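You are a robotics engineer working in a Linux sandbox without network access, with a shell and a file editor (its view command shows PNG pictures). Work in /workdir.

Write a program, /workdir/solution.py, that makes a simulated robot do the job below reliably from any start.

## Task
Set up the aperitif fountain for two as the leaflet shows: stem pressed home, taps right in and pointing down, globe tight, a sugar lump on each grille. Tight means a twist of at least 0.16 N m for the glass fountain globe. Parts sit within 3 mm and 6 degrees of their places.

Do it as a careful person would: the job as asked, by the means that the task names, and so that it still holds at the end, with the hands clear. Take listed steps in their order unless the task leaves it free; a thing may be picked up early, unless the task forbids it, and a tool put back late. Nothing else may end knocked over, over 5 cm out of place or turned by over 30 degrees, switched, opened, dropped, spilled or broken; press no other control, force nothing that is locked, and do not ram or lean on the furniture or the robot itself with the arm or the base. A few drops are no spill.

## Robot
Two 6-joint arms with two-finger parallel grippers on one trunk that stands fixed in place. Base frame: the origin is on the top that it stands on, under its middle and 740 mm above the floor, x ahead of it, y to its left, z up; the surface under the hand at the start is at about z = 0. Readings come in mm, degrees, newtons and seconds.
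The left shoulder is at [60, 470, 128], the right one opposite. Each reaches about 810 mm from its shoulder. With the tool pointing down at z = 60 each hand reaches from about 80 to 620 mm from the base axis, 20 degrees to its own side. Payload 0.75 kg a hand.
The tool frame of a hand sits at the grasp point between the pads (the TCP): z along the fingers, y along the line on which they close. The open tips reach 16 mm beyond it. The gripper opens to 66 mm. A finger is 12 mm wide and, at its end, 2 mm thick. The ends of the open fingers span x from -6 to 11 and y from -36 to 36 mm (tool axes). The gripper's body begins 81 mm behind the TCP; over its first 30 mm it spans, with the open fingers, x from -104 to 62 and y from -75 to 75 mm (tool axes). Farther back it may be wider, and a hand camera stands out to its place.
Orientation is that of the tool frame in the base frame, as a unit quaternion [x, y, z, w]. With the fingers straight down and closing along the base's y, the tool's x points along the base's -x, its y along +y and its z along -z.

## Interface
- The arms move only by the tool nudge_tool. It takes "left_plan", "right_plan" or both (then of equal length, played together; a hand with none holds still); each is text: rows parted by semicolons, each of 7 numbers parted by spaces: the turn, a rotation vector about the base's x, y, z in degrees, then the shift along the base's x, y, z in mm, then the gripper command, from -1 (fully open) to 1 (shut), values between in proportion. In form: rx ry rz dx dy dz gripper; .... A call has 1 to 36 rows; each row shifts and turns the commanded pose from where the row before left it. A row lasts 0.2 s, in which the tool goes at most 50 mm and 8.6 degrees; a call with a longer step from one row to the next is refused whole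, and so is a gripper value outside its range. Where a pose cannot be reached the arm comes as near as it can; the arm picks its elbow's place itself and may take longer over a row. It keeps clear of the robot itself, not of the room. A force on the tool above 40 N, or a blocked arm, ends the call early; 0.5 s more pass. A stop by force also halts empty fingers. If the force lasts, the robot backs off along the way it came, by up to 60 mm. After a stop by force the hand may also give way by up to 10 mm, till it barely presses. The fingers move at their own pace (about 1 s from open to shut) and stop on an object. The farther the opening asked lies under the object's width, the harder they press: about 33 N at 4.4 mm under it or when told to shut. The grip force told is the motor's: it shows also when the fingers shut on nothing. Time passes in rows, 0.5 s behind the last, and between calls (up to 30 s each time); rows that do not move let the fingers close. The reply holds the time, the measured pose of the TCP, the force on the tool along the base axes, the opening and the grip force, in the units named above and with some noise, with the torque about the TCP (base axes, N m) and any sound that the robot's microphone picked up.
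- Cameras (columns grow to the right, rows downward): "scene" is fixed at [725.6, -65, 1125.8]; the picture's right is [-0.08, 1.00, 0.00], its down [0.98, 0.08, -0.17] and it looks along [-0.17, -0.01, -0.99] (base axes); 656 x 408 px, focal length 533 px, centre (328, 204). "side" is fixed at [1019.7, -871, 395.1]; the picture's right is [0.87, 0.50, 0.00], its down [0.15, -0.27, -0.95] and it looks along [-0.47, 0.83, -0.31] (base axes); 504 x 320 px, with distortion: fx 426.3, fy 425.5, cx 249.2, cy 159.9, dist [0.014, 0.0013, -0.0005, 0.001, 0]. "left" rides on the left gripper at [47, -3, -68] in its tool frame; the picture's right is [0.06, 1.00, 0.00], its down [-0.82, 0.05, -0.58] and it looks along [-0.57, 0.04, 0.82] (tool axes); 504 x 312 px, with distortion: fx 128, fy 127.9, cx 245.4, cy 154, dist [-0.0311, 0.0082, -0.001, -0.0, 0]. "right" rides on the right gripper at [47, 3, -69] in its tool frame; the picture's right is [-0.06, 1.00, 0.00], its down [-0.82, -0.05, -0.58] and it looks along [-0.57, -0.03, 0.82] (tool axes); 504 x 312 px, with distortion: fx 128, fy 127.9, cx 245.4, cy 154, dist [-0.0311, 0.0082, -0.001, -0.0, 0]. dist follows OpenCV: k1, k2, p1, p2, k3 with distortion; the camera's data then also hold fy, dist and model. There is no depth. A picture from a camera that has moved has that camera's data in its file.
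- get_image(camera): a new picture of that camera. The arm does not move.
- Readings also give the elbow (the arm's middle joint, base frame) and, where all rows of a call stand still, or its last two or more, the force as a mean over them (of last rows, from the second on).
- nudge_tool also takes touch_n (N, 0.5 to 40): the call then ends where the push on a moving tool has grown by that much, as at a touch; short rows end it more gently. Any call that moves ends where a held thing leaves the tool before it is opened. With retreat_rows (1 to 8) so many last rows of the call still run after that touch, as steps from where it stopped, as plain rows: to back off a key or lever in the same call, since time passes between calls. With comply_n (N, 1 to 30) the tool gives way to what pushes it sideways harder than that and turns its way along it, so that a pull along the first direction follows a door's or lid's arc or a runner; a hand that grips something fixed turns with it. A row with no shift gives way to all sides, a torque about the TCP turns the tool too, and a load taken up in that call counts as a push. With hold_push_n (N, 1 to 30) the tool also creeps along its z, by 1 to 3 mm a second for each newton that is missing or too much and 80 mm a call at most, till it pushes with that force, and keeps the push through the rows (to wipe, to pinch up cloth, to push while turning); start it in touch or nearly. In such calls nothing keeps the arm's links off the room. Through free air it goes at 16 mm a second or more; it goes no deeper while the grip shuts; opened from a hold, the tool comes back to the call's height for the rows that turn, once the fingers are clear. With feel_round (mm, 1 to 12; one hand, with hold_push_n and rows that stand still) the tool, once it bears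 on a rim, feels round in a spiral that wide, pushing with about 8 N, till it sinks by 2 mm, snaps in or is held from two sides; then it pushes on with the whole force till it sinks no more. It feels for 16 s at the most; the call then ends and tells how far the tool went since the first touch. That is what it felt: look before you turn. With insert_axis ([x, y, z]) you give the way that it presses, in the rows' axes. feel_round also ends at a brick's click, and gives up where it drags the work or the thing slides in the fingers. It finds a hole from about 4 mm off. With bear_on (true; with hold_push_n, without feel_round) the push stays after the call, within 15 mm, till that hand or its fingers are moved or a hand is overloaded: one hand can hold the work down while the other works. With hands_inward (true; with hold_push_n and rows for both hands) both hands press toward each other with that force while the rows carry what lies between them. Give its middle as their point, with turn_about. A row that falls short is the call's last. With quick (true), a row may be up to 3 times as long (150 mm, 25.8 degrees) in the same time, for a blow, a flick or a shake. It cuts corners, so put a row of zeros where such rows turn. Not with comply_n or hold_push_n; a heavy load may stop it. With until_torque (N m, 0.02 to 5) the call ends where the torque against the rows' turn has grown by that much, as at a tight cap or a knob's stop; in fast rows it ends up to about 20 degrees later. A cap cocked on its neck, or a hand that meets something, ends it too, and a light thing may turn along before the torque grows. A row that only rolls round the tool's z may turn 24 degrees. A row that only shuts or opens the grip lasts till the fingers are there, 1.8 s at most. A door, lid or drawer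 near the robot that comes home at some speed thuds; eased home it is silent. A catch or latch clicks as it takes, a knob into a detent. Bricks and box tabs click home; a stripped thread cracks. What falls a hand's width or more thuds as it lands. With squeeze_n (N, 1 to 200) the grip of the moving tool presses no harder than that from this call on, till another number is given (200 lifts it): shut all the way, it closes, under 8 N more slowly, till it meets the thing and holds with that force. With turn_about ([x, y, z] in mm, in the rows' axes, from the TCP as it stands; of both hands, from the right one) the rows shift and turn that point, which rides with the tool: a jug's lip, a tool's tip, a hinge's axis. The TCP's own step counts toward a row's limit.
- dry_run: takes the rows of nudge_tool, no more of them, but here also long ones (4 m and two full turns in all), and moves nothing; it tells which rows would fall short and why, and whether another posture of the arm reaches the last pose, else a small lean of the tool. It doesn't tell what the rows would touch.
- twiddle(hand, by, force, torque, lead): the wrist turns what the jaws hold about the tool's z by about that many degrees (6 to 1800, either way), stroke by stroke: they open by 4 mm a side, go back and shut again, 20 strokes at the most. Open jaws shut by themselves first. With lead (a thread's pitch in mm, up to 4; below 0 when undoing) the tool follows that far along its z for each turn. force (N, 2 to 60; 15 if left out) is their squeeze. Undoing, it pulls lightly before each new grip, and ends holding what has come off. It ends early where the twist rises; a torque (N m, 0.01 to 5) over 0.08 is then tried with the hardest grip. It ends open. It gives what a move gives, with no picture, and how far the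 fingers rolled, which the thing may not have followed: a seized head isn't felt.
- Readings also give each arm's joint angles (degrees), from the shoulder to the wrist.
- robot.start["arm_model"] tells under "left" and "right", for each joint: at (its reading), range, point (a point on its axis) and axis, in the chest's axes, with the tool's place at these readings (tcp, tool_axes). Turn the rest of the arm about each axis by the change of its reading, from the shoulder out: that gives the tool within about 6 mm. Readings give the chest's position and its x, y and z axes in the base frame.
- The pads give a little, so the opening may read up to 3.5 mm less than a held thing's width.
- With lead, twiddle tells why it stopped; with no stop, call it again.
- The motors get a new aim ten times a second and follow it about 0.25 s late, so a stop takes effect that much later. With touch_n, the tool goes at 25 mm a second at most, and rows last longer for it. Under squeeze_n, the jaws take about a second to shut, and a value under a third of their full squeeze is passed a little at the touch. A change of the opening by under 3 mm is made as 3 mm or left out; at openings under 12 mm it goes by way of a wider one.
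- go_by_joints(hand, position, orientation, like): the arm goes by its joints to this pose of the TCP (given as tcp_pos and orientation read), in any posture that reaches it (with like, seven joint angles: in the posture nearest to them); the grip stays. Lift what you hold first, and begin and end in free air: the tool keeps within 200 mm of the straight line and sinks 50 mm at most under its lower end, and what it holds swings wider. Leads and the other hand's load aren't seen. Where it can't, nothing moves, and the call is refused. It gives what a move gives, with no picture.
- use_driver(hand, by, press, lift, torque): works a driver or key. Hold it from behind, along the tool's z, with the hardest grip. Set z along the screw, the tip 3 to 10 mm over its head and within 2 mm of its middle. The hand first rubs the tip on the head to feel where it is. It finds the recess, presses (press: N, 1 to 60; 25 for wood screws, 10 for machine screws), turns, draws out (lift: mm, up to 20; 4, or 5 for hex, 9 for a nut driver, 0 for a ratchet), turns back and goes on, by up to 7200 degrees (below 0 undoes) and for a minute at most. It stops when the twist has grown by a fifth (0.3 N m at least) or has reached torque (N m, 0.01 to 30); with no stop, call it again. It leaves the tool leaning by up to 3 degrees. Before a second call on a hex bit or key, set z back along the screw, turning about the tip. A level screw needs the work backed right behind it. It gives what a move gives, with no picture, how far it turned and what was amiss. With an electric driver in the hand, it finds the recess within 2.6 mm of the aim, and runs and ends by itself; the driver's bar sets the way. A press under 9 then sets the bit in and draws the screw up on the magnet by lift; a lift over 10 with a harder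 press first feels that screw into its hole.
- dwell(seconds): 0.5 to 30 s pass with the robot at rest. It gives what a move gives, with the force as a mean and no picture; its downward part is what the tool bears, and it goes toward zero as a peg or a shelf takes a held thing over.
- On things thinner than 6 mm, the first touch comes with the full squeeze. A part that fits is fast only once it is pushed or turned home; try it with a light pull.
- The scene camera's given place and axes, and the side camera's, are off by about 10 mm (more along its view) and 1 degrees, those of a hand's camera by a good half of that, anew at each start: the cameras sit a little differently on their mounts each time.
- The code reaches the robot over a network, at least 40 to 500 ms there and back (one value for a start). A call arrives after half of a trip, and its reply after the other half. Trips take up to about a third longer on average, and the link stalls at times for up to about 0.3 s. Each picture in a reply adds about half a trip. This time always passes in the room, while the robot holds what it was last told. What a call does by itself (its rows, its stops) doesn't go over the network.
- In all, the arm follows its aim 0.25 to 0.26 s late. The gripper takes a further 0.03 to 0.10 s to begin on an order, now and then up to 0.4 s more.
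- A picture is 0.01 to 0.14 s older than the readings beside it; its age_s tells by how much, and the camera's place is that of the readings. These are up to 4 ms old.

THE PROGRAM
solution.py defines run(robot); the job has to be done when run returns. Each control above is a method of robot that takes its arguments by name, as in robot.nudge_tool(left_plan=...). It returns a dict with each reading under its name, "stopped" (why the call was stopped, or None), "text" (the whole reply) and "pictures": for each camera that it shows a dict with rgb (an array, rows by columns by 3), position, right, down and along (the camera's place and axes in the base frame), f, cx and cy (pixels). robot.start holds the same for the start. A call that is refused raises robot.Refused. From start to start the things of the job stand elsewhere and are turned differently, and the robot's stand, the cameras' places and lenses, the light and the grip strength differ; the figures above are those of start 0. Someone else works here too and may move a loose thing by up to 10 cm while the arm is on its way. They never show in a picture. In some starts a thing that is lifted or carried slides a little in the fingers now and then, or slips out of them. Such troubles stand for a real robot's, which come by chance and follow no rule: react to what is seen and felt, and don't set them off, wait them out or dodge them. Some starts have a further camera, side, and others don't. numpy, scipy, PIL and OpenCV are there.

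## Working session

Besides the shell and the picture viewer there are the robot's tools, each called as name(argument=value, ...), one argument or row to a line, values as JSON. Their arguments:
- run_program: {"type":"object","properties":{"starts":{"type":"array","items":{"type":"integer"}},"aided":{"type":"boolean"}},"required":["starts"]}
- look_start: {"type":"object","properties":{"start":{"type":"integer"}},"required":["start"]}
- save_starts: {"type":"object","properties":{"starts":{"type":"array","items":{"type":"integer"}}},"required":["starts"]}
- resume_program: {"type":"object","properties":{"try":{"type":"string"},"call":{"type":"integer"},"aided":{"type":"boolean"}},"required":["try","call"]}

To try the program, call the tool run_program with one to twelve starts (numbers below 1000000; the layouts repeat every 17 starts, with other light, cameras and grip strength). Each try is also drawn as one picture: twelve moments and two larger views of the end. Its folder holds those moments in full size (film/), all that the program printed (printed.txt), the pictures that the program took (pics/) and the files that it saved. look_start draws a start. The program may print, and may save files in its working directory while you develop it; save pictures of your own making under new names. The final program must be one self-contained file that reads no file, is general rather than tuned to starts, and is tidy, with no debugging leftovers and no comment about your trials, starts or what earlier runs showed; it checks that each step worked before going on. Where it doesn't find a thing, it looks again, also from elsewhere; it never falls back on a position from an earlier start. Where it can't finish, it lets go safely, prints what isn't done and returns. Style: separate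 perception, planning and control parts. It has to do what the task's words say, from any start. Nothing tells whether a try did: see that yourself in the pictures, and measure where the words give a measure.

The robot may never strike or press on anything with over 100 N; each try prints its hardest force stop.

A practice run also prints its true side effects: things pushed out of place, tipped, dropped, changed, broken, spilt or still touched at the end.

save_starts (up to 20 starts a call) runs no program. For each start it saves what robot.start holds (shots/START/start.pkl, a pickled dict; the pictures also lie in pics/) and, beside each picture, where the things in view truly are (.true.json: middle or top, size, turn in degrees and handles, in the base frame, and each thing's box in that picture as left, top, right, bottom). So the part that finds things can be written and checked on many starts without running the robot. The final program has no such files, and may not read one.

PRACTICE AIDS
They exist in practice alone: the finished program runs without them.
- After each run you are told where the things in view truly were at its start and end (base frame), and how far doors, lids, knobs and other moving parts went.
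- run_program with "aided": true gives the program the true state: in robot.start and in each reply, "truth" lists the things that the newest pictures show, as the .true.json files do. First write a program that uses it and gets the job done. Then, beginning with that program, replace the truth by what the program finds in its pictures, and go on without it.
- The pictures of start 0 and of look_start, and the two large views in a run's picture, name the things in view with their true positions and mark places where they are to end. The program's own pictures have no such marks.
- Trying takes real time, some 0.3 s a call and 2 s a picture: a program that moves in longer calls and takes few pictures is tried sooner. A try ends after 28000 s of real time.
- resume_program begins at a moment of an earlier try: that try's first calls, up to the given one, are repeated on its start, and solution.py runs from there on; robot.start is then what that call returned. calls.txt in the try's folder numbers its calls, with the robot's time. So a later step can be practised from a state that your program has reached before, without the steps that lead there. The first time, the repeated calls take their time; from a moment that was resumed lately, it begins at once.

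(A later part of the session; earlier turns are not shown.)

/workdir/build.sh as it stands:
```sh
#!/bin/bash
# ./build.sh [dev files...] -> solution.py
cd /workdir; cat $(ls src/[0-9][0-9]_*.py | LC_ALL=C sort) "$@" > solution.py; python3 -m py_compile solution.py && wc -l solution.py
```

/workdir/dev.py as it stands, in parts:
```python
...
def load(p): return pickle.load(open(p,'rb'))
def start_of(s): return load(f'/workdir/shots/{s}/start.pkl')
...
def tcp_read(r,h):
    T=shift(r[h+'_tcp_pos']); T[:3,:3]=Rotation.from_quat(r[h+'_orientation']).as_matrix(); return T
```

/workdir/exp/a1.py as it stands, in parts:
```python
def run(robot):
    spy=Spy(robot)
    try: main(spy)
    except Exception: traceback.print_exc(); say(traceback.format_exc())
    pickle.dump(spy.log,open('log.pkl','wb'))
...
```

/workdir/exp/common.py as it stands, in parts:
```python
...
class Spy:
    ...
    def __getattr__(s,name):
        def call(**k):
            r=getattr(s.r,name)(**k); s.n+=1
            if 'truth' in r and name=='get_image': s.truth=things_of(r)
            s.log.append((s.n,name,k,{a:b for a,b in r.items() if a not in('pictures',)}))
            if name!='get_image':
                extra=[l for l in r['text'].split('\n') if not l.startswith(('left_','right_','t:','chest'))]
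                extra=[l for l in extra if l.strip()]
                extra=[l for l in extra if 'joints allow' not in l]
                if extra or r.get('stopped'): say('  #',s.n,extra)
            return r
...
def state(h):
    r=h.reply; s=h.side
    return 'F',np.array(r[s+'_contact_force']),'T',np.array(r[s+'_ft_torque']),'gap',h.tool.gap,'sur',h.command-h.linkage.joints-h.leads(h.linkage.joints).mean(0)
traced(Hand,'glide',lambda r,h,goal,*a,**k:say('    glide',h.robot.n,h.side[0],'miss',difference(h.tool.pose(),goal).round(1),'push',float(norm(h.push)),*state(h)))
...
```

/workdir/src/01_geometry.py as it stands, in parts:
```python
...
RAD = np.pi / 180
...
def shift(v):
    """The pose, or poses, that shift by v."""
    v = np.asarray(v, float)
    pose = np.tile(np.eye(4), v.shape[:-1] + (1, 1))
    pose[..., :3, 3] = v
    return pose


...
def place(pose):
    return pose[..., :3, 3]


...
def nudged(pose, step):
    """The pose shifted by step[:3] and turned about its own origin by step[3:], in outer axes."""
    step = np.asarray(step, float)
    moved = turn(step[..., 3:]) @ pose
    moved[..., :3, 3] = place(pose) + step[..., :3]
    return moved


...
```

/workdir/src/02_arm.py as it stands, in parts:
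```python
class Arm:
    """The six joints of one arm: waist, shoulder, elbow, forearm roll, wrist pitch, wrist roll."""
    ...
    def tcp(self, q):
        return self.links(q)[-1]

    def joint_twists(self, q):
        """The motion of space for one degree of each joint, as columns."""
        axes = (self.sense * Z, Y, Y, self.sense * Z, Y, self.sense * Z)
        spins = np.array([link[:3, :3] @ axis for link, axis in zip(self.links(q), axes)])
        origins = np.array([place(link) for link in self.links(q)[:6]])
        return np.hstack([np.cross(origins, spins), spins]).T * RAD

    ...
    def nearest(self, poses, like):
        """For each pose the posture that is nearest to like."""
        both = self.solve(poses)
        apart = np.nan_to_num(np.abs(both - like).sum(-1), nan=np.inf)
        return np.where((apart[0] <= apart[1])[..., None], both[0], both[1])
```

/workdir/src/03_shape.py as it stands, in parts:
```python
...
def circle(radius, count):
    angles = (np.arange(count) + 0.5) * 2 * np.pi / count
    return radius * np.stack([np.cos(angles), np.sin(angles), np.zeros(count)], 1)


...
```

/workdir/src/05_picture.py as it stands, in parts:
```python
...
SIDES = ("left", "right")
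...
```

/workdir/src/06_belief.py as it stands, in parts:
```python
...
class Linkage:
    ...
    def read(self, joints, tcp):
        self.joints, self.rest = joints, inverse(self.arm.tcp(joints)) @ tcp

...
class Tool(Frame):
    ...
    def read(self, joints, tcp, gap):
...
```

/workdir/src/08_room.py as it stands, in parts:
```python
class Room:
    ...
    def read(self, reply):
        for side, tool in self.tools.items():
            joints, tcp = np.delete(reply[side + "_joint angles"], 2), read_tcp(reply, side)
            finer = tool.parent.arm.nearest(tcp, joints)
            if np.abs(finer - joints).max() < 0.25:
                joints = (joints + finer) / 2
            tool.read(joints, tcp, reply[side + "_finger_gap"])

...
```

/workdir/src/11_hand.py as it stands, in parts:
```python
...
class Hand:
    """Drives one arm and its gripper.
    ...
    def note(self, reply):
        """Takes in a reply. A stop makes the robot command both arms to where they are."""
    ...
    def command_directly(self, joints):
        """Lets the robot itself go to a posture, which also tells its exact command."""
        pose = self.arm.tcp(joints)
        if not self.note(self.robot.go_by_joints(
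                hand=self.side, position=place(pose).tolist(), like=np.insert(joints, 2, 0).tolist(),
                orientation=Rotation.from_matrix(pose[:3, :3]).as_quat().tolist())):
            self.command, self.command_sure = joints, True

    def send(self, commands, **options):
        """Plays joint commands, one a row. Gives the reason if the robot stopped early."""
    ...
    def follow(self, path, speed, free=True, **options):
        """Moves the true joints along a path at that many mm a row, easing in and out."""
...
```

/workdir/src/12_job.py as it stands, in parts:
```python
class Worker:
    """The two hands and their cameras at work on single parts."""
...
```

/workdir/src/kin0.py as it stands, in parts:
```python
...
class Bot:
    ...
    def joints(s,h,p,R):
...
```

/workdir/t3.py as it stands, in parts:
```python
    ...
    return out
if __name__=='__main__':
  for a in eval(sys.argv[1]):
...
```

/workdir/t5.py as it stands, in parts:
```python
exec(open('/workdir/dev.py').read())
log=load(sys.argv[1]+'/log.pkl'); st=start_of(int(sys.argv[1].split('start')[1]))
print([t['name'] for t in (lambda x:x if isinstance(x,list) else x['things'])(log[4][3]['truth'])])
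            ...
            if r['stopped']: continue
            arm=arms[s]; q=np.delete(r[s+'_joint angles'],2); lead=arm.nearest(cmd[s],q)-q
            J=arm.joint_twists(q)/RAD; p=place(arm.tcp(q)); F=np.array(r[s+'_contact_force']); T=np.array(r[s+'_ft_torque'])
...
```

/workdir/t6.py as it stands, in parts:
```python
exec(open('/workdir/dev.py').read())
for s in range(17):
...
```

```bash
cd /workdir && grep -v "glide\|look\|travel" runs/013_start3/trace.txt | cut -c1-200 | sed -n 32,90p
cat > t7.py <<'EOF'
exec(open('/workdir/dev.py').read())
def replay(run):
    log=load(run+'/log.pkl'); st=start_of(int(run.split('start')[1])%17)
    arms={s:Arm(st,s) for s in SIDES}; cmd={}; last={}; rows=[]
    for n,name,k,r in log:
        if name=='get_image': continue
        if name=='go_by_joints':
            T=shift(k['position']); T[:3,:3]=Rotation.from_quat(k['orientation']).as_matrix(); cmd[k['hand']]=T
        for s in SIDES:
            arm=arms[s]; q=np.delete(r[s+'_joint angles'],2); f=arm.nearest(tcp_read(r,s),q); q=(q+f)/2
            if s+'_plan' in k:
                path=[]
                for row in k[s+'_plan'].split(';'):
                    v=np.array(row.split(),float); cmd[s]=nudged(cmd[s],np.roll(v[:6],3)); path.append(arm.nearest(cmd[s],q))
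                if not r['stopped']: rows.append(dict(n=n,s=s,q=q,dq=q-last[s],c=path[-1],path=np.array(path),gap=r[s+'_finger_gap'],F=np.array(r[s+'_contact_force']),T=np.array(r[s+'_ft_torque']),t=r['t']))
            last[s]=q
        if r['stopped']:
            for s in SIDES: cmd[s]=tcp_read(r,s)
    return arms,rows
if __name__=='__main__':
    arms,rows=replay('runs/013_start3')
    for r in rows:
        if 380<=r['n']<=395 or 86<=r['n']<=118: print(r['n'],r['s'][0],len(r['path']),'q',r['q'].round(1),'dq',r['dq'],'lead',r['c']-r['q'])
EOF
python3 t7.py
```

```text
costs [[0.04 1.22]
 [0.43 0.  ]]
plan right 0.04 51.70 tilt at goal 59.94 x up 0.87 [ 0.93 -3.48 68.77]
    jaws 79 (0, 18) gap 50.00 grip 14.50
taken [-0.24  0.91  0.43  0.08  0.02  0.  ]
lifted [-0.1  -0.26  2.6  -7.26  0.01  0.2 ] [512.0, -184.0, 93.0] 60.00 0 est [ 514.06 -182.94   93.24] -33.03 8.01
brought [ 0.66 -0.18  7.58  0.75 -0.7   0.22] [513.0, 16.0, 70.0] 80.00 8 est [515.06  19.09  68.28] -11.99 1.02 [447.0, 36.0, 19.0] -12.00 0 est [446.66  34.58  19.16] -12.22 0.08
== checkpoint 88 brought
inserted [-1.41  5.3   1.29  1.61  1.3  -0.73]
    jaws 165 (59.0,) gap 59.10 grip 0.00
released [-1.38  2.83  0.81 -1.27  1.06 -0.63] [516.0, 17.0, 66.0] 79.00 17 est [515.19  23.64  61.45] -12.84 1.72 [447.0, 36.0, 19.0] -12.00 0 est [446.61  34.56  19.11] -12.20 0.14
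== checkpoint 170 glass
costs [[0.]]
plan left 0.00 51.70 tilt at goal 20.05 x up 0.34 [-2.91  0.   71.14]
    jaws 180 (0, 18) gap 50.00 grip 15.00
taken [-0.08 -0.    0.48  0.    0.13  0.  ]
lifted [ 1.93 -0.39  0.82  0.3  -1.87  0.29] [492.0, 183.0, 93.0] 4.00 0 est [491.54 183.13  92.67] -100.33 1.97
brought [ 2.62 -1.94 12.15  1.11 -1.54 -0.02] [380.0, 48.0, 73.0] 93.00 1 est [379.06  46.38  72.69] -12.20 1.84 [447.0, 36.0, 19.0] -12.00 0 est [446.57  34.49  19.09] -12.16 0.14
== checkpoint 191 brought
inserted [ 4.4   2.63  0.67  0.35 -1.15 -0.2 ]
    jaws 204 (59.0,) gap 59.10 grip 0.00
released [ 4.8   1.98  1.06  2.92 -3.84  0.22] [378.0, 50.0, 61.0] 93.00 0 est [380.16  48.81  61.47] -12.02 4.76 [447.0, 36.0, 19.0] -12.00 0 est [446.6   34.5   19.08] -12.15 0.15
== checkpoint 210 grille
inspected grille [639.0, -171.0, 16.0] 78.00 0 est [ 640.46 -173.17   15.56] -6.28 1.67
inspected grille [618.0, 289.0, 16.0] 176.00 0 est [617.68 288.4   16.39] 14.65 0.54
costs [[2.11 1.06]
 [ inf 0.63]]
plan right 2.11 58.40 tilt at goal 48.63 x up -0.75 [ 1.85 -6.9  20.6 ]
    jaws 224 (0, 15) gap 57.10 grip 14.80
taken [-0.2   0.75  0.75 -0.06 -0.02  0.  ]
lifted [-0.56  0.77  0.07  0.27 -1.06 -0.07] [640.0, -173.0, 57.0] 78.00 0 est [ 640.65 -173.94   57.43] -111.45 0.66
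brought [-1.94 -1.57 12.21 -0.82  0.08 -0.04] [515.0, 25.0, 115.0] 178.00 3 est [514.36  23.88 115.95] -12.30 2.73 [447.0, 36.0, 19.0] -12.00 0 est [446.61  34.82  19.07] -12.17 0.16
== checkpoint 233 brought
inserted [ 0.85  3.6   0.55  1.05  0.78 -0.38]
    jaws 278 (65.5,) gap 66.00 grip 0.00
released [ 0.85  3.19  1.35  3.8   0.17 -0.37] [516.0, 30.0, 106.0] 177.00 14 est [517.51  27.39 104.69] -11.97 2.28 [447.0, 36.0, 19.0] -12.00 0 est [446.65  34.8   19.1 ] -12.15 0.16
== checkpoint 283 grille
costs [[0.64]]
plan left 0.64 58.40 tilt at goal 32.96 x up 0.54 [-6.99  1.87 20.53]
    jaws 289 (0, 15) gap 57.10 grip 13.90
taken [ 1.96 -0.53  0.62 -0.08 -0.28 -0.  ]
lifted [ 3.07 -0.49  0.56 -1.23  3.1  -0.1 ] [618.0, 289.0, 61.0] 176.00 0 est [617.96 288.69  61.88] -44.30 4.31
brought [-1.07 -2.37 10.79 -0.55  1.27 -0.06] [375.0, 47.0, 114.0] -151.00 2 est [374.79  45.56 113.9 ] -11.50 3.16 [447.0, 36.0, 19.0] -12.00 0 est [446.67  34.83  19.1 ] -12.17 0.13
== checkpoint 299 brought
inserted [ 2.87 -0.61  0.5  -1.23 -2.07  0.01]
    jaws 323 (66.0,) gap 66.00 grip 0.20
released [-0.34 -0.8  -0.08 -2.58  2.85  0.31] [378.0, 50.0, 103.0] -151.00 0 est [376.82  47.57 103.18] -11.27 0.62 [447.0, 36.0, 19.0] -12.00 0 est [446.67  34.83  19.09] -12.16 0.13
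== checkpoint 329 lump
inspected sugar lump [595.0, -369.0, 14.0] 130.00 0 est [ 595.65 -370.64   14.2 ] 129.05 0.37
inspected sugar lump [589.0, 454.0, 11.0] 140.00 22 est [588.82 455.16  11.99] 138.68 18.80
costs [[2.46 2.87]
 [ inf 1.06]]
plan right 2.46 27 tilt at goal 52.05 x up -0.79 [-0.   -7.14 12.1 ]
    jaws 345 (0, 8) gap 26.50 grip 6.80
taken [0.   1.49 1.04 0.3  0.   0.  ]
lifted [-0.43  0.38  0.8  -0.51 -0.78 -0.97] [597.0, -370.0, 61.0] 130.00 0 est [ 596.37 -371.68   60.94] -49.46 1.52
brought [-2.18 -0.75 10.3  -0.22 -0.13 -0.11] [516.0, 28.0, 122.0] 168.00 1 est [515.46  26.37 122.73] -11.32 2.03 [447.0, 36.0, 19.0] -12.00 0 est [446.64  34.71  19.07] -12.17 0.12
== checkpoint 355 brought
inserted [-0.7   4.56  2.46  1.68  0.05 -0.51]
86 r 6 q [33.8 50.6 49.4 56.1 58.9 99.8] dq [ 0.23 -0.32  3.45  1.11 -3.13 -2.66] lead [ 0.11 -3.04 -0.22  0.85 -0.26 -0.03]
89 r 4 q [ 34.   51.6  47.5  55.2  60.  101.8] dq [ 0.17  0.99 -1.85 -0.84  1.04  1.96] lead [ 0.08 -0.49 -1.05 -0.13  0.24  0.54]
90 r 2 q [ 33.8  51.6  47.3  54.5  60.8 102.7] dq [-0.2   0.05 -0.21 -0.7   0.85  0.9 ] lead [-0.11 -3.42  0.34  0.42 -0.52 -0.38]
91 r 3 q [ 33.8  50.9  48.3  55.1  59.6 101.9] dq [-0.03 -0.69  0.93  0.56 -1.17 -0.8 ] lead [-0.09 -3.04 -0.3   0.73  0.   -0.45]
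92 r 2 q [ 34.   51.2  47.7  54.6  59.7 101.8] dq [ 0.23  0.22 -0.54 -0.49  0.03 -0.14] lead [-0.04 -0.26 -1.14  0.41  0.66 -0.24]
93 r 2 q [ 33.8  51.7  47.5  55.2  60.4 102.3] dq [-0.2   0.58 -0.25  0.64  0.74  0.56] lead [-0.12 -0.76 -0.17  0.5   0.01 -0.06]
94 r 5 q [ 33.7  51.   49.2  55.9  59.2 100.6] dq [-0.08 -0.75  1.69  0.7  -1.19 -1.77] lead [-0.06 -2.64 -0.63  0.33 -0.2  -0.07]
95 r 4 q [ 33.9  51.4  48.4  55.5  59.1 100.8] dq [ 0.16  0.41 -0.78 -0.44 -0.15  0.27] lead [ 0.   -0.01 -0.92  0.12  0.31  0.33]
96 r 3 q [33.7 51.5 48.7 56.7 59.3 99.5] dq [-0.21  0.07  0.31  1.21  0.19 -1.37] lead [ 0.03  0.23 -0.05 -0.62  0.44  0.88]
97 r 2 q [33.6 51.4 48.8 56.7 59.2 99.5] dq [-0.05 -0.04  0.06  0.03 -0.04  0.05] lead [ 0.07 -1.67 -0.66  0.36  0.12 -0.02]
98 r 5 q [ 33.8  51.1  47.4  54.8  60.3 102.2] dq [ 0.2  -0.34 -1.41 -1.96  1.11  2.72] lead [ 0.1  -3.03 -0.79  0.12  0.17  0.23]
101 r 3 q [ 34.1  51.2  48.8  56.2  59.4 100.8] dq [ 0.25  0.07  1.45  1.44 -0.96 -1.43] lead [-0.04 -0.22 -0.56  0.74 -0.11 -0.15]
102 r 2 q [ 34.   50.8  48.8  56.7  59.4 101.4] dq [-0.12 -0.34 -0.04  0.53  0.    0.58] lead [-0.27 -2.84 -1.41  0.24  0.46  0.07]
103 r 2 q [ 33.8  51.1  48.5  56.   59.6 100.6] dq [-0.16  0.29 -0.25 -0.69  0.2  -0.83] lead [-0.17 -0.21 -1.35  0.07  0.29  0.27]
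104 r 2 q [ 33.7  51.5  48.6  56.6  59.2 101.2] dq [-0.1   0.39  0.12  0.54 -0.37  0.65] lead [-0.11 -0.41 -0.15  0.58 -0.22 -0.15]
105 r 3 q [ 33.7  51.5  49.   57.5  58.8 100.2] dq [ 0.   -0.02  0.4   0.96 -0.44 -0.96] lead [ 0.23 -0.17 -0.23 -0.16 -0.13 -0.37]
106 r 3 q [ 33.7  51.5  49.2  57.6  58.4 100. ] dq [ 0.02  0.    0.16  0.1  -0.36 -0.26] lead [ 0.2  -0.02 -0.31 -0.79  0.35 -0.44]
107 r 3 q [33.8 51.5 49.2 57.6 58.5 99.4] dq [ 0.05  0.01 -0.   -0.02  0.11 -0.61] lead [ 0.13  0.27 -0.11 -1.01  0.65  0.09]
108 r 2 q [33.7 51.5 49.3 57.8 58.5 99.1] dq [-0.06 -0.    0.06  0.14  0.01 -0.27] lead [ 0.04 -1.67 -0.85  0.25  0.11  0.34]
109 r 5 q [ 33.7  50.8  48.6  55.8  59.5 101.1] dq [-0.   -0.67 -0.7  -1.94  0.96  2.02] lead [-0.27 -2.9  -1.34  0.36  0.6   0.31]
112 r 3 q [ 33.6  50.7  49.   56.7  59.6 100.1] dq [-0.11 -0.14  0.48  0.87  0.13 -1.  ] lead [-0.25 -3.17  0.13  1.02 -0.45 -0.37]
113 r 2 q [33.4 50.2 50.2 57.5 59.3 99.3] dq [-0.2  -0.45  1.21  0.83 -0.27 -0.79] lead [-0.22 -2.99 -0.48  0.42 -0.37  0.14]
114 r 2 q [33.4 50.4 50.  56.9 59.1 99.9] dq [-0.    0.15 -0.25 -0.66 -0.22  0.63] lead [-0.2  -0.12 -1.61  0.18  0.56  0.33]
115 r 2 q [33.4 50.7 49.3 57.1 59.6 99.8] dq [ 0.    0.31 -0.69  0.23  0.48 -0.13] lead [-0.16 -0.32 -1.11  0.69  0.26  0.04]
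116 r 2 q [ 33.4  50.6  49.4  56.7  59.6 100.2] dq [-0.02 -0.14  0.1  -0.43 -0.02  0.36] lead [-0.09 -3.15 -0.11  0.35 -0.43  0.18]
117 r 3 q [33.5 50.7 50.3 57.6 59.  99. ] dq [ 0.12  0.13  0.87  0.89 -0.55 -1.12] lead [ 0.08 -0.22 -0.52  0.43 -0.26  0.15]
118 r 2 q [33.4 50.8 50.5 58.1 58.7 98.7] dq [-0.08  0.07  0.2   0.58 -0.36 -0.36] lead [-0.22  0.03 -0.39 -0.55 -0.22 -0.08]
381 l 23 q [  0.  -19.6  98.8   0.2  90.6   0. ] dq [ -30.63  -45.5   -11.28 -131.59   43.76   54.96] lead [ 0.09 -1.75 -0.02 -0.41 -0.66  0.55]
382 r 21 q [ -0.1 -20.2  99.6  -0.2  90.3  -0.3] dq [-35.37 -56.24  34.63 -50.82  44.    67.98] lead [-0.15 -1.04 -0.01 -0.06  0.08  0.46]
383 l 25 q [ -9.6  36.6  73.2  27.7  72.  121. ] dq [ -9.5   56.38 -25.38  27.59 -18.66 121.01] lead [-0.14  0.3  -1.57 -0.07 -0.09  0.65]
385 l 4 q [ -8.1  38.5  72.3  25.4  70.4 123.3] dq [ 1.55  1.95 -0.95 -2.27 -1.56  2.24] lead [ 0.18  0.41 -1.84 -0.16  0.45  0.43]
386 l 2 q [ -8.1  37.9  71.8  26.   70.5 122.5] dq [-0.03 -0.61 -0.47  0.52  0.08 -0.74] lead [-0.05 -2.35 -1.06  0.05  0.46  0.19]
387 l 2 q [ -8.2  38.5  72.6  25.8  70.7 123.1] dq [-0.07  0.61  0.79 -0.16  0.18  0.54] lead [ 0.03  0.25 -0.34 -0.27  0.42  0.53]
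388 l 2 q [ -8.1  37.8  71.9  25.6  70.9 123.5] dq [ 0.05 -0.72 -0.7  -0.22  0.19  0.44] lead [ 0.11 -2.21 -1.23 -0.13  0.32  0.15]
389 l 2 q [ -8.   38.4  72.6  25.6  71.1 122.8] dq [ 0.1   0.65  0.64  0.02  0.16 -0.74] lead [ 0.14  0.29 -0.33  0.19  0.2  -0.08]
390 l 4 q [ -7.3  39.8  73.7  26.5  68.4 122.7] dq [ 0.7   1.4   1.11  0.87 -2.65 -0.07] lead [ 0.33  0.38 -0.89 -0.08  0.18  0.7 ]
391 l 3 q [ -7.1  40.2  72.7  26.   68.8 123.4] dq [ 0.21  0.35 -0.97 -0.48  0.37  0.68] lead [ 0.15  0.14 -1.44 -0.07  0.33  0.15]
392 l 2 q [ -7.1  39.5  72.1  26.1  69.1 122.8] dq [ 0.   -0.69 -0.62  0.11  0.33 -0.54] lead [-0.19 -2.29 -0.93  0.18  0.06 -0.27]
393 l 1 q [ -7.2  39.3  71.9  26.2  69.1 122.5] dq [-0.09 -0.23 -0.2   0.15 -0.05 -0.32] lead [-0.1  -2.05 -0.73  0.03  0.11  0.06]
394 l 1 q [ -7.2  39.2  71.8  26.3  69.1 122.4] dq [-0.01 -0.08 -0.06  0.06  0.06 -0.08] lead [-0.1  -1.97 -0.67 -0.03  0.05  0.14]
395 l 4 q [ -9.1  36.5  71.1  25.2  73.5 123.5] dq [-1.91 -2.71 -0.73 -1.09  4.35  1.04] lead [-0.08 -2.3  -1.32 -0.16  0.39  0.6 ]
```

```bash
cd /workdir && cat exp/jit.py; ls runs runs/010*; head -70 runs/010*/printed.txt
```

```text
def run(robot):
    room=Room(robot.start); h=Hand(robot,room,'left'); h.park_directly(); log=[]
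    sp=Space(room,'left'); goal=frame([470,200,250],[0.6,-0.4,-0.65],-Z); h.follow([sp.postures(goal)],40)
    def go(tag,plan,n,**o):
        for i in range(n):
            r=robot.nudge_tool(left_plan=plan(i) if callable(plan) else plan,**o); log.append((tag,r))
    row=lambda *a:' '.join('%.4f'%x for x in a)+' -1'
    z=row(0,0,0,0,0,0)
    go('zero',z,8)
    go('zero3','; '.join([z]*3),5)
    go('tiny',lambda i:row(0,0,0,0.01*(-1)**i,0,0),8)
    go('tiny+zeros',lambda i:'; '.join([row(0,0,0,0.01*(-1)**i,0,0),z,z,z]),8)
    go('y0.3',row(0,0,0,0,0.3,0),16)
    go('y0.3slow','; '.join([row(0,0,0,0,0.1,0)]*3),10)
    go('x0.5',row(0,0,0,0.5,0,0),16)
    go('y+-5',lambda i:row(0,0,0,0,5*(-1)**i,0),10)
    go('y+-5z',lambda i:'; '.join([row(0,0,0,0,5*(-1)**i,0),z,z,z]),10)
    go('touch',row(0,0,0,0,0.3,0),8,touch_n=30)
    pickle.dump(log,open('log.pkl','wb'))
runs:
002_start0
003_start16
004_start3
005_start16
006_start16
007_start0
008_start2
009_start3
010_start2
011_start3
011_start5
012_start3
013_start3

runs/010_start2:
calls.txt
film
film.png
log.pkl
pics
printed.txt
solution.py
```

```bash
cd /workdir && cat > exp/jit2.py <<'EOF'

import pickle,time
def run(robot):
    w=Worker(robot); h=w.hands['left']; log=[]; t0=time.time()
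    for hh in w.hands.values(): hh.command_directly(Hand.PARKED)
    base=np.array([30,30,55,40,70,100.]); h.follow([base],40); h.command_directly(h.command)
    def rec(tag): log.append((tag,h.command.copy(),h.linkage.joints.copy(),h.reply['t'],h.reply['left_contact_force'],h.reply['left_ft_torque'],h.reply['stopped']))
    E=np.eye(6)
    for j,big,step,n in ((1,3,0.15,26),(2,2,0.1,20),(4,2,0.1,16)):
        h.send([h.command+big*E[j]*s for s in (.5,1)]); rec('pre')
        for sense in (-1,1):
            for i in range(n): h.send([h.command+sense*step*E[j]]); rec('stair%d'%j)
    for j,size in ((1,3.0),(2,1.4)):
        for rows in (1,2,5):
            for sense in (-1,1):
                h.send([h.command+sense*size*E[j]*(i+1)/rows for i in range(rows)]); rec('rev%d_%d'%(j,rows))
                for i in range(3): h.note(robot.dwell(seconds=0.7)); rec('dwell')
    pickle.dump(log,open('log.pkl','wb')); print(time.time()-t0, t0)
EOF
./build.sh exp/jit2.py
```

```text
1787 solution.py
```

run_program(
  starts=[3,20,37],
)

```text
start 3: the program ran to its end; ended at 186 s after 179 calls; force stops 0; side effects: none; picture: runs/014_start3/film.png
truly, at the start (base frame, mm): marble fountain plinth middle [447.0, 36.0, 19.0], turned -12.0 degrees; aperitif glass middle [512.0, -185.0, 49.0], turned 60.0 degrees; sugar grille middle [639.0, -171.0, 16.0], turned 79.0 degrees; sugar lump middle [595.0, -369.0, 14.0], turned 131.0 degrees; brass fountain tap middle [537.0, -297.0, 28.0], turned -90.0 degrees; black tap key middle [516.0, -478.0, 8.0], turned -10.0 degrees; aperitif glass middle [493.0, 183.0, 49.0], turned 4.0 degrees; sugar grille middle [618.0, 289.0, 16.0], turned 176.0 degrees; sugar lump middle [589.0, 454.0, 11.0], turned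 140.0 degrees; brass fountain tap middle [484.0, 411.0, 18.0], turned -60.0 degrees; black tap key middle [577.0, 334.0, 16.0], turned 103.0 degrees; fountain stem middle [404.0, 315.0, 20.0], turned 100.0 degrees; glass fountain globe middle [391.0, -180.0, 60.0], turned 124.0 degrees; striped t-shirt middle [326.0, -576.0, 31.0], its own corners (two of the hem, then the upper outer ends) [[292.0, -548.0, 2.0], [350.0, -559.0, 1.0], [412.0, -544.0, 1.0], [278.0, -613.0, 1.0]], the middle of its top edge [390.0, -595.0, 19.0], 20% lying open; aperitif fountain leaflet middle [193.0, -32.0, 133.0], turned 91.0 degrees; board with fountain stem middle [514.0, 305.0, 15.0], turned 87.0 degrees
truly, at the end (base frame, mm): marble fountain plinth middle [447.0, 36.0, 19.0], turned -12.0 degrees; aperitif glass middle [512.0, -185.0, 49.0], turned 60.0 degrees; sugar grille middle [639.0, -171.0, 16.0], turned 79.0 degrees; sugar lump middle [595.0, -369.0, 14.0], turned 131.0 degrees; brass fountain tap middle [537.0, -297.0, 28.0], turned -90.0 degrees; black tap key middle [516.0, -478.0, 8.0], turned -10.0 degrees; aperitif glass middle [493.0, 183.0, 49.0], turned 4.0 degrees; sugar grille middle [618.0, 289.0, 16.0], turned 176.0 degrees; sugar lump middle [589.0, 454.0, 11.0], turned 140.0 degrees; brass fountain tap middle [484.0, 411.0, 18.0], turned -60.0 degrees; black tap key middle [577.0, 334.0, 16.0], turned 103.0 degrees; fountain stem middle [404.0, 315.0, 20.0], turned 100.0 degrees; glass fountain globe middle [391.0, -180.0, 60.0], turned 124.0 degrees; striped t-shirt middle [326.0, -576.0, 31.0], its own corners (two of the hem, then the upper outer ends) [[292.0, -548.0, 2.0], [350.0, -559.0, 1.0], [412.0, -544.0, 1.0], [278.0, -613.0, 1.0]], the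 middle of its top edge [390.0, -595.0, 19.0], 20% lying open; board with fountain stem middle [514.0, 305.0, 15.0], turned 87.0 degrees; aperitif fountain leaflet middle [193.0, -32.0, 133.0], turned 91.0 degrees
64.41718649864197 1798399920.7238088

start 20: the program ran to its end; ended at 201 s after 179 calls; force stops 0; side effects: none; picture: runs/014_start20/film.png
truly, at the start (base frame, mm): marble fountain plinth middle [447.0, 36.0, 19.0], turned -12.0 degrees; aperitif glass middle [512.0, -185.0, 49.0], turned 60.0 degrees; sugar grille middle [639.0, -171.0, 16.0], turned 79.0 degrees; sugar lump middle [595.0, -369.0, 14.0], turned 131.0 degrees; brass fountain tap middle [537.0, -297.0, 28.0], turned -90.0 degrees; black tap key middle [516.0, -478.0, 8.0], turned -10.0 degrees; aperitif glass middle [493.0, 183.0, 49.0], turned 4.0 degrees; sugar grille middle [618.0, 289.0, 16.0], turned 176.0 degrees; sugar lump middle [589.0, 454.0, 11.0], turned 140.0 degrees; brass fountain tap middle [484.0, 411.0, 18.0], turned -60.0 degrees; black tap key middle [577.0, 334.0, 16.0], turned 103.0 degrees; fountain stem middle [404.0, 315.0, 20.0], turned 100.0 degrees; glass fountain globe middle [391.0, -180.0, 60.0], turned 124.0 degrees; aperitif fountain leaflet middle [193.0, -32.0, 133.0], turned 91.0 degrees; board with fountain globe middle [512.0, -305.0, 15.0], turned 90.0 degrees; board with fountain stem middle [514.0, 305.0, 15.0], turned 87.0 degrees
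truly, at the end (base frame, mm): marble fountain plinth middle [447.0, 36.0, 19.0], turned -12.0 degrees; aperitif glass middle [512.0, -185.0, 49.0], turned 60.0 degrees; sugar grille middle [639.0, -171.0, 16.0], turned 79.0 degrees; sugar lump middle [595.0, -369.0, 14.0], turned 131.0 degrees; brass fountain tap middle [537.0, -297.0, 28.0], turned -90.0 degrees; black tap key middle [516.0, -478.0, 8.0], turned -10.0 degrees; aperitif glass middle [493.0, 183.0, 49.0], turned 4.0 degrees; sugar grille middle [618.0, 289.0, 16.0], turned 176.0 degrees; sugar lump middle [589.0, 454.0, 11.0], turned 140.0 degrees; brass fountain tap middle [484.0, 411.0, 18.0], turned -60.0 degrees; black tap key middle [577.0, 334.0, 16.0], turned 103.0 degrees; fountain stem middle [404.0, 315.0, 20.0], turned 100.0 degrees; glass fountain globe middle [391.0, -180.0, 60.0], turned 124.0 degrees; striped t-shirt middle [326.0, -576.0, 31.0], its own corners (two of the hem, then the upper outer ends) [[292.0, -548.0, 2.0], [350.0, -559.0, 1.0], [412.0, -544.0, 1.0], [278.0, -613.0, 1.0]], the middle of its top edge [390.0, -595.0, 19.0], 20% lying open; board with fountain stem middle [514.0, 305.0, 15.0], turned 87.0 degrees; aperitif fountain leaflet middle [193.0, -32.0, 133.0], turned 91.0 degrees
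68.492014169693 1798399920.6967251

start 37: the program ran to its end; ended at 249 s after 179 calls; force stops 0; side effects: none; picture: runs/014_start37/film.png
truly, at the start (base frame, mm): marble fountain plinth middle [447.0, 36.0, 19.0], turned -12.0 degrees; aperitif glass middle [512.0, -185.0, 49.0], turned 60.0 degrees; sugar grille middle [639.0, -171.0, 16.0], turned 79.0 degrees; sugar lump middle [595.0, -369.0, 14.0], turned 131.0 degrees; brass fountain tap middle [537.0, -297.0, 28.0], turned -90.0 degrees; black tap key middle [517.0, -478.0, 8.0], turned -10.0 degrees; aperitif glass middle [493.0, 183.0, 49.0], turned 4.0 degrees; sugar grille middle [617.0, 290.0, 16.0], turned 176.0 degrees; sugar lump middle [589.0, 454.0, 11.0], turned 140.0 degrees; brass fountain tap middle [484.0, 411.0, 18.0], turned -60.0 degrees; black tap key middle [577.0, 334.0, 16.0], turned 103.0 degrees; fountain stem middle [404.0, 315.0, 20.0], turned 100.0 degrees; glass fountain globe middle [391.0, -180.0, 60.0], turned 124.0 degrees; aperitif fountain leaflet middle [193.0, -31.0, 133.0], turned 91.0 degrees; board with fountain globe middle [512.0, -305.0, 15.0], turned 90.0 degrees; board with fountain stem middle [514.0, 305.0, 15.0], turned 87.0 degrees
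truly, at the end (base frame, mm): marble fountain plinth middle [447.0, 36.0, 19.0], turned -12.0 degrees; aperitif glass middle [512.0, -185.0, 49.0], turned 60.0 degrees; sugar grille middle [639.0, -171.0, 16.0], turned 79.0 degrees; sugar lump middle [595.0, -369.0, 14.0], turned 131.0 degrees; brass fountain tap middle [537.0, -297.0, 28.0], turned -90.0 degrees; black tap key middle [517.0, -478.0, 8.0], turned -10.0 degrees; aperitif glass middle [493.0, 183.0, 49.0], turned 4.0 degrees; sugar grille middle [617.0, 290.0, 16.0], turned 176.0 degrees; sugar lump middle [589.0, 454.0, 11.0], turned 140.0 degrees; brass fountain tap middle [484.0, 411.0, 18.0], turned -60.0 degrees; black tap key middle [577.0, 334.0, 16.0], turned 103.0 degrees; fountain stem middle [404.0, 315.0, 20.0], turned 100.0 degrees; glass fountain globe middle [391.0, -180.0, 60.0], turned 124.0 degrees; striped t-shirt middle [326.0, -576.0, 31.0], its own corners (two of the hem, then the upper outer ends) [[292.0, -548.0, 2.0], [350.0, -559.0, 1.0], [412.0, -544.0, 1.0], [278.0, -613.0, 1.0]], the middle of its top edge [391.0, -595.0, 19.0], 20% lying open; board with fountain stem middle [514.0, 305.0, 15.0], turned 87.0 degrees; aperitif fountain leaflet middle [193.0, -31.0, 133.0], turned 91.0 degrees
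79.92366123199463 1798399920.7203786
```

```bash
cd /workdir; ls runs | tail -3; cat runs/014*/printed.txt
```

```text
014_start20
014_start3
014_start37
68.492014169693 1798399920.6967251
64.41718649864197 1798399920.7238088
79.92366123199463 1798399920.7203786
```

```bash
cd /workdir && cat > t8.py <<'EOF'
exec(open('/workdir/dev.py').read())
im=np.full((900,1500,3),255,np.uint8)
for k,s in enumerate((3,20,37)):
    log=load(f'runs/014_start{s}/log.pkl')
    for c,j in enumerate((1,2,4)):
        rows=[r for r in log if r[0]=='stair%d'%j]; C=np.array([r[1][j] for r in rows]); Q=np.array([r[2][j] for r in rows])
        sc=450/np.ptp(C); pts=np.stack([c*500+25+(C-C.min())*sc,k*300+280-(Q-Q.min())*sc],1).astype(int)
        cv2.polylines(im,[pts],False,(200,0,0),1,cv2.LINE_AA)
        for p in pts: cv2.circle(im,tuple(map(int,p)),2,(0,0,255),-1)
        cv2.putText(im,'s%d j%d range %.1f lead %.2f..%.2f'%(s,j+1,np.ptp(C),(C-Q).min(),(C-Q).max()),(c*500+20,k*300+20),0,0.5,(0,0,0))
    out=[]
    for r in log:
        if r[0].startswith('rev'): j=int(r[0][3]); out.append([r[0]])
        if out: out[-1].append('%.2f'%(r[1][j]-r[2][j]))
    print(s,' | '.join(' '.join(o) for o in out))
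cv2.imwrite('v/a.png',im)
EOF
python3 t8.py
```

```text
3 rev1_1 -2.34 -2.19 -2.18 -2.04 | rev1_1 -0.09 -0.23 -0.24 -0.25 | rev1_2 -2.47 -2.46 -2.34 -2.36 | rev1_2 -0.17 -0.30 -0.34 -0.40 | rev1_5 -2.74 -2.68 -2.69 -2.59 | rev1_5 -0.44 -0.48 -0.50 -0.50 | rev2_1 -0.85 -0.77 -0.75 -0.68 | rev2_1 0.46 0.23 0.24 0.16 | rev2_2 -1.06 -1.08 -0.99 -0.96 | rev2_2 -0.09 -0.17 -0.19 -0.25 | rev2_5 -1.05 -0.99 -1.09 -0.88 | rev2_5 -0.57 -0.68 -0.68 -0.72
20 rev1_1 -2.67 -2.60 -2.62 -2.53 | rev1_1 -0.12 -0.22 -0.15 -0.19 | rev1_2 -2.48 -2.38 -2.33 -2.28 | rev1_2 0.13 0.13 0.04 -0.05 | rev1_5 -2.74 -2.73 -2.63 -2.56 | rev1_5 -0.11 -0.24 -0.27 -0.29 | rev2_1 -1.00 -0.91 -0.76 -0.69 | rev2_1 0.04 -0.26 -0.33 -0.38 | rev2_2 -1.04 -0.90 -0.79 -0.68 | rev2_2 -0.23 -0.29 -0.21 -0.24 | rev2_5 -1.27 -1.06 -0.98 -0.96 | rev2_5 -0.36 -0.43 -0.59 -0.59
37 rev1_1 -2.78 -2.68 -2.59 -2.57 | rev1_1 -0.28 -0.39 -0.44 -0.48 | rev1_2 -2.68 -2.60 -2.50 -2.50 | rev1_2 -0.31 -0.38 -0.36 -0.37 | rev1_5 -2.79 -2.71 -2.68 -2.58 | rev1_5 -0.05 -0.10 -0.09 -0.21 | rev2_1 -1.22 -1.01 -0.88 -0.88 | rev2_1 -0.59 -0.55 -0.59 -0.56 | rev2_2 -0.98 -0.82 -0.69 -0.59 | rev2_2 -0.42 -0.45 -0.56 -0.69 | rev2_5 -0.61 -0.57 -0.42 -0.35 | rev2_5 -0.16 -0.18 -0.32 -0.31
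```

View /workdir/v/a.png

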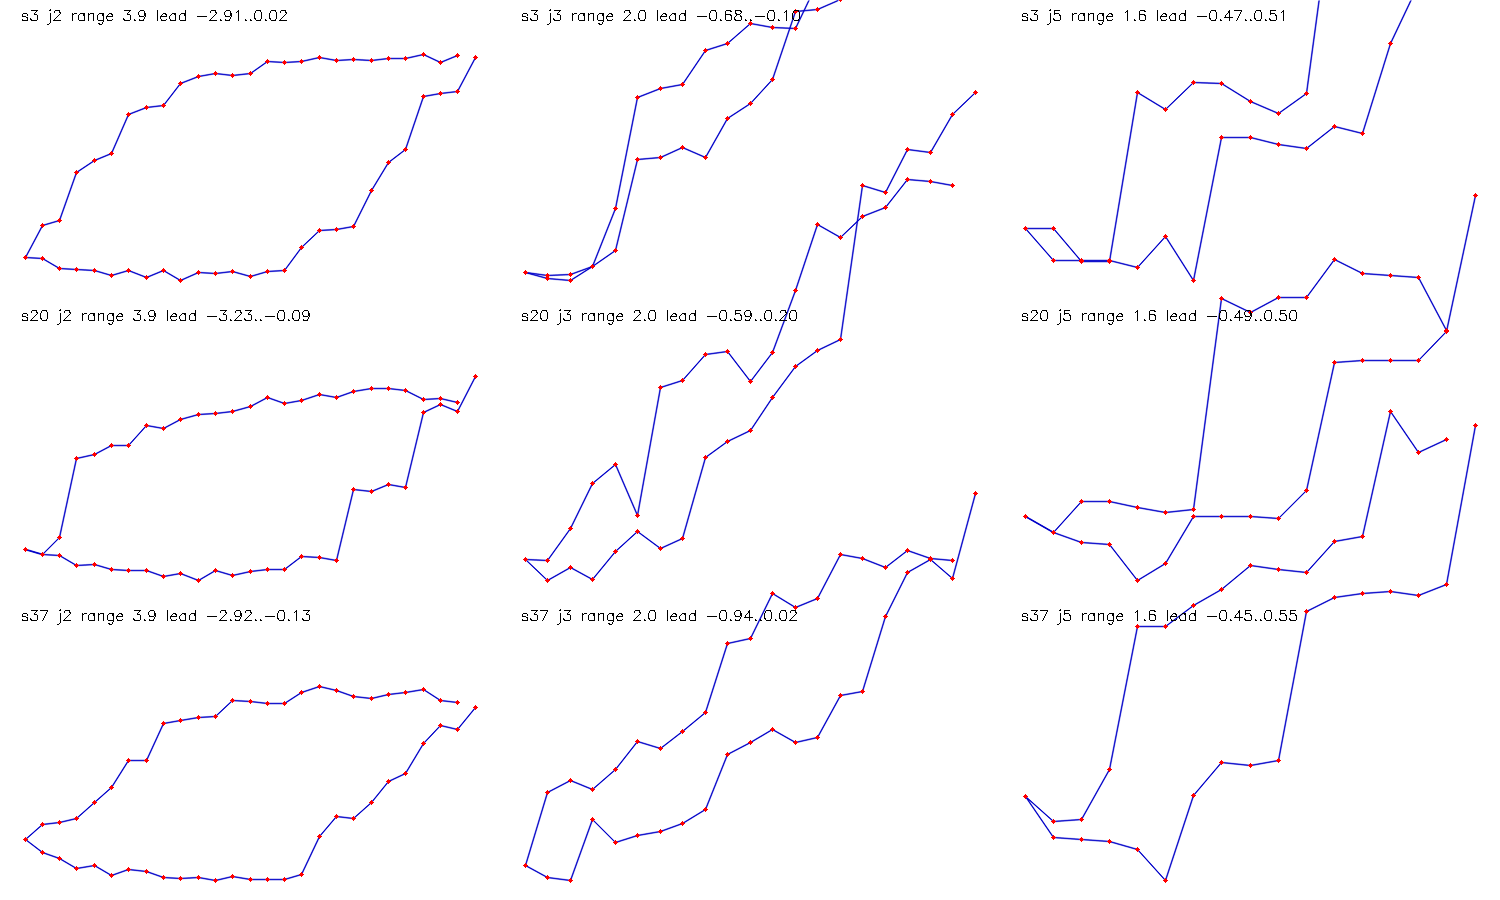

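```bash
cd /workdir && cat > t8.py <<'EOF'
exec(open('/workdir/dev.py').read())
arm=Arm(start_of(3),'left')
def tau(r):
    q=r[2]; J=arm.joint_twists(q)/RAD; p=place(arm.tcp(q)); Jv=J[:3]+np.cross(J[3:].T,p).T
    return -(Jv.T@np.array(r[4])/1000+J[3:].T@np.array(r[5]))
log=load('runs/014_start3/log.pkl')
for j in (1,4):
    rows=[r for r in log if r[0]=='stair%d'%j]
    for r in rows[:(34 if j==1 else 22)]: print(j,'%.2f'%r[1][j],'q',(r[2]-rows[0][2]),'tau',tau(r))
EOF
python3 t8.py
```

```text
1 32.57 q [0. 0. 0. 0. 0. 0.] tau [-0.21  0.27 -0.56  0.05 -0.75  0.01]
1 32.42 q [ 0.07 -0.07  0.11 -0.04 -0.13  0.06] tau [-0.78 -0.47 -0.93  0.04 -0.68  0.01]
1 32.27 q [ 0.06  0.   -0.02 -0.06  0.04  0.19] tau [-0.47 -0.04 -0.41 -0.06 -0.45 -0.03]
1 32.12 q [ 0.07 -0.03  0.05 -0.03 -0.23  0.11] tau [ 0.13 -0.45 -0.36  0.18 -0.09 -0.01]
1 31.97 q [ 0.07 -0.03 -0.   -0.03 -0.23  0.11] tau [-0.74 -0.14 -0.43 -0.11 -0.39 -0.  ]
1 31.82 q [ 0.07 -0.04  0.02 -0.06 -0.19  0.25] tau [-0.5  -0.47 -0.78  0.1  -0.51  0.02]
1 31.67 q [ 0.09 -0.04  0.04  0.01 -0.44  0.09] tau [ 1.18  0.58  1.28 -0.02  0.99  0.01]
1 31.52 q [ 0.09 -0.05  0.06  0.01 -0.45  0.08] tau [ 0.39  0.9   1.18 -0.17  0.72  0.04]
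1 31.37 q [ 0.08 -0.02  0.02  0.06 -0.41  0.09] tau [ 0.34  0.1  -0.18  0.12 -0.14  0.  ]
1 31.22 q [ 0.05 -0.05  0.06  0.22 -0.16 -0.08] tau [-0.45 -0.84 -1.1   0.26 -0.6   0.02]
1 31.07 q [ 0.09 -0.06 -0.19 -0.08 -0.15  0.11] tau [-0.18 -0.47 -0.57  0.13 -0.29  0.03]
1 30.92 q [ 0.09 -0.06 -0.22 -0.09 -0.07  0.13] tau [-0.22 -0.82 -0.85  0.17 -0.38 -0.01]
1 30.77 q [ 0.07 -0.16 -0.1  -0.03 -0.38 -0.07] tau [ 0.91  0.62  1.51 -0.12  1.18 -0.01]
1 30.62 q [ 0.08 -0.18  0.06 -0.04 -0.41 -0.15] tau [ 0.51 -0.28  0.83 -0.01  0.99  0.03]
1 30.47 q [ 0.08 -0.16  0.   -0.02 -0.36 -0.03] tau [-0.06 -0.58 -0.1   0.09  0.26  0.01]
1 30.32 q [ 0.07 -0.18  0.03  0.02 -0.21  0.11] tau [-0.   -0.6  -0.54  0.17 -0.17  0.01]
1 30.17 q [ 0.08 -0.25 -0.03  0.   -0.2   0.17] tau [ 0.99 -0.51  0.69  0.06  1.01 -0.03]
1 30.02 q [ 0.07 -0.44 -0.01 -0.01 -0.42 -0.  ] tau [ 0.34  0.02  1.4  -0.22  1.43 -0.01]
1 29.87 q [ 0.07 -0.46  0.   -0.02 -0.38  0.  ] tau [ 0.47 -1.1  -0.14  0.2   0.54  0.02]
1 29.72 q [ 0.07 -0.51  0.08  0.04 -0.32  0.08] tau [ 0.52 -1.4  -0.71  0.4   0.14  0.02]
1 29.57 q [ 0.07 -0.85  0.03  0.02 -0.28  0.07] tau [ 0.71  0.01  0.82 -0.03  0.83  0.01]
1 29.42 q [ 0.09 -0.92 -0.05 -0.02 -0.22  0.12] tau [ 0.87 -1.19  0.01  0.26  0.72 -0.02]
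1 29.27 q [ 0.07 -1.02 -0.05  0.02 -0.18  0.13] tau [ 0.38 -0.54  0.65 -0.03  0.92 -0.  ]
1 29.12 q [ 0.07 -1.44  0.07  0.06 -0.34  0.04] tau [ 0.89 -0.58  0.66  0.03  0.97  0.  ]
1 28.97 q [ 0.08 -1.48 -0.02  0.02 -0.25  0.12] tau [ 0.29 -0.33  0.78 -0.11  0.98 -0.01]
1 28.82 q [ 0.08 -1.75  0.12  0.06 -0.37  0.04] tau [ 0.47 -1.09  0.11  0.15  0.75  0.03]
1 28.97 q [ 0.08 -1.76  0.1   0.05 -0.35  0.05] tau [ 0.81 -0.47  0.65  0.06  0.98 -0.02]
1 29.12 q [ 0.08 -1.85  0.21  0.01 -0.37  0.03] tau [ 1.45  0.53  1.75 -0.09  1.49  0.01]
1 29.27 q [ 0.08 -1.86  0.51  0.01 -0.53 -0.14] tau [ 0.84  0.47  1.63 -0.18  1.35  0.  ]
1 29.42 q [ 0.08 -1.87  0.53  0.   -0.62 -0.35] tau [ 0.33  0.76  1.44 -0.25  0.96  0.03]
1 29.57 q [ 0.08 -1.91  0.59  0.1  -0.55 -0.23] tau [-0.21 -0.99 -0.77  0.17 -0.2  -0.02]
1 29.72 q [ 0.07 -1.87  0.45  0.04 -0.5  -0.2 ] tau [ 0.36 -0.06  0.25  0.04  0.33 -0.02]
1 29.87 q [ 0.08 -1.93  0.47  0.02 -0.55 -0.17] tau [ 0.38 -0.15  0.5   0.04  0.53  0.02]
1 30.02 q [ 0.06 -1.87  0.38  0.04 -0.46 -0.24] tau [-0.21 -0.41 -0.34  0.03 -0.1   0.01]
4 71.53 q [0. 0. 0. 0. 0. 0.] tau [-0.06  0.83  0.49 -0.15  0.09  0.03]
4 71.43 q [0.   0.04 0.03 0.01 0.15 0.06] tau [-0.34 -0.01 -0.71  0.12 -0.65  0.03]
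4 71.33 q [-0.    0.08 -0.1   0.01  0.21  0.  ] tau [-0.54 -0.17 -0.69  0.08 -0.57  0.04]
4 71.23 q [ 0.    0.08 -0.11  0.01  0.21  0.01] tau [ 0.16 -0.05 -0.3   0.1  -0.2  -0.01]
4 71.13 q [ 0.01  0.08 -0.18 -0.04  0.29  0.24] tau [-0.94 -0.48 -1.53  0.19 -1.24  0.02]
4 71.03 q [-0.01  0.03  0.25  0.07 -0.45  0.05] tau [ 0.89  0.76  1.12 -0.11  0.69 -0.01]
4 70.93 q [ 0.01  0.    0.31  0.   -0.52  0.1 ] tau [ 0.61  0.47  1.04 -0.16  0.73 -0.02]
4 70.83 q [-0.    0.05  0.29  0.02 -0.48  0.13] tau [-0.07 -0.04  0.5  -0.14  0.45  0.  ]
4 70.73 q [ 0.    0.07  0.2   0.02 -0.41  0.15] tau [-0.94 -0.42 -0.98  0.01 -0.76  0.  ]
4 70.63 q [-0.01  0.07  0.1   0.05 -0.41  0.18] tau [-0.76 -0.21 -0.82  0.01 -0.73  0.01]
4 70.53 q [ 0.02  0.03  0.21 -0.05 -0.5   0.17] tau [-0.02 -0.62 -0.73  0.13 -0.35 -0.06]
4 70.43 q [ 0.01  0.07  0.04 -0.07 -0.44  0.22] tau [-0.52 -0.72 -1.6   0.26 -1.2   0.01]
4 70.33 q [ 0.01  0.04  0.08 -0.12 -1.05  0.21] tau [ 0.35  0.42  0.56 -0.12  0.26  0.  ]
4 70.23 q [ 0.02  0.06  0.06 -0.17 -1.04  0.21] tau [ 0.19 -0.32 -0.07  0.07  0.06  0.03]
4 70.13 q [ 0.    0.12 -0.05 -0.15 -0.93  0.25] tau [ 0.13 -0.32 -0.21  0.06 -0.08  0.02]
4 70.03 q [ 0.06  0.13 -0.06 -0.16 -0.93  0.26] tau [ 0.01  0.11 -0.09  0.03 -0.16  0.01]
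4 70.13 q [ 0.07  0.06  0.05 -0.17 -1.04  0.27] tau [-0.18 -0.08 -0.34 -0.   -0.33 -0.04]
4 70.23 q [ 0.08  0.07  0.04 -0.17 -1.04  0.27] tau [-0.16 -0.8  -0.62  0.12 -0.23  0.01]
4 70.33 q [ 0.08  0.07  0.04 -0.17 -1.04  0.27] tau [ 0.21 -0.36 -0.29  0.08 -0.13 -0.03]
4 70.43 q [ 0.08  0.06  0.08 -0.17 -1.07  0.21] tau [ 0.72  0.58  0.65 -0.03  0.34 -0.01]
4 70.53 q [ 0.07  0.12 -0.02 -0.15 -0.96  0.25] tau [ 0.1   0.02  0.22 -0.03  0.29 -0.02]
4 70.63 q [ 0.09  0.06  0.16 -0.15 -1.11  0.22] tau [ 0.64  0.54  1.02 -0.14  0.79 -0.01]
```

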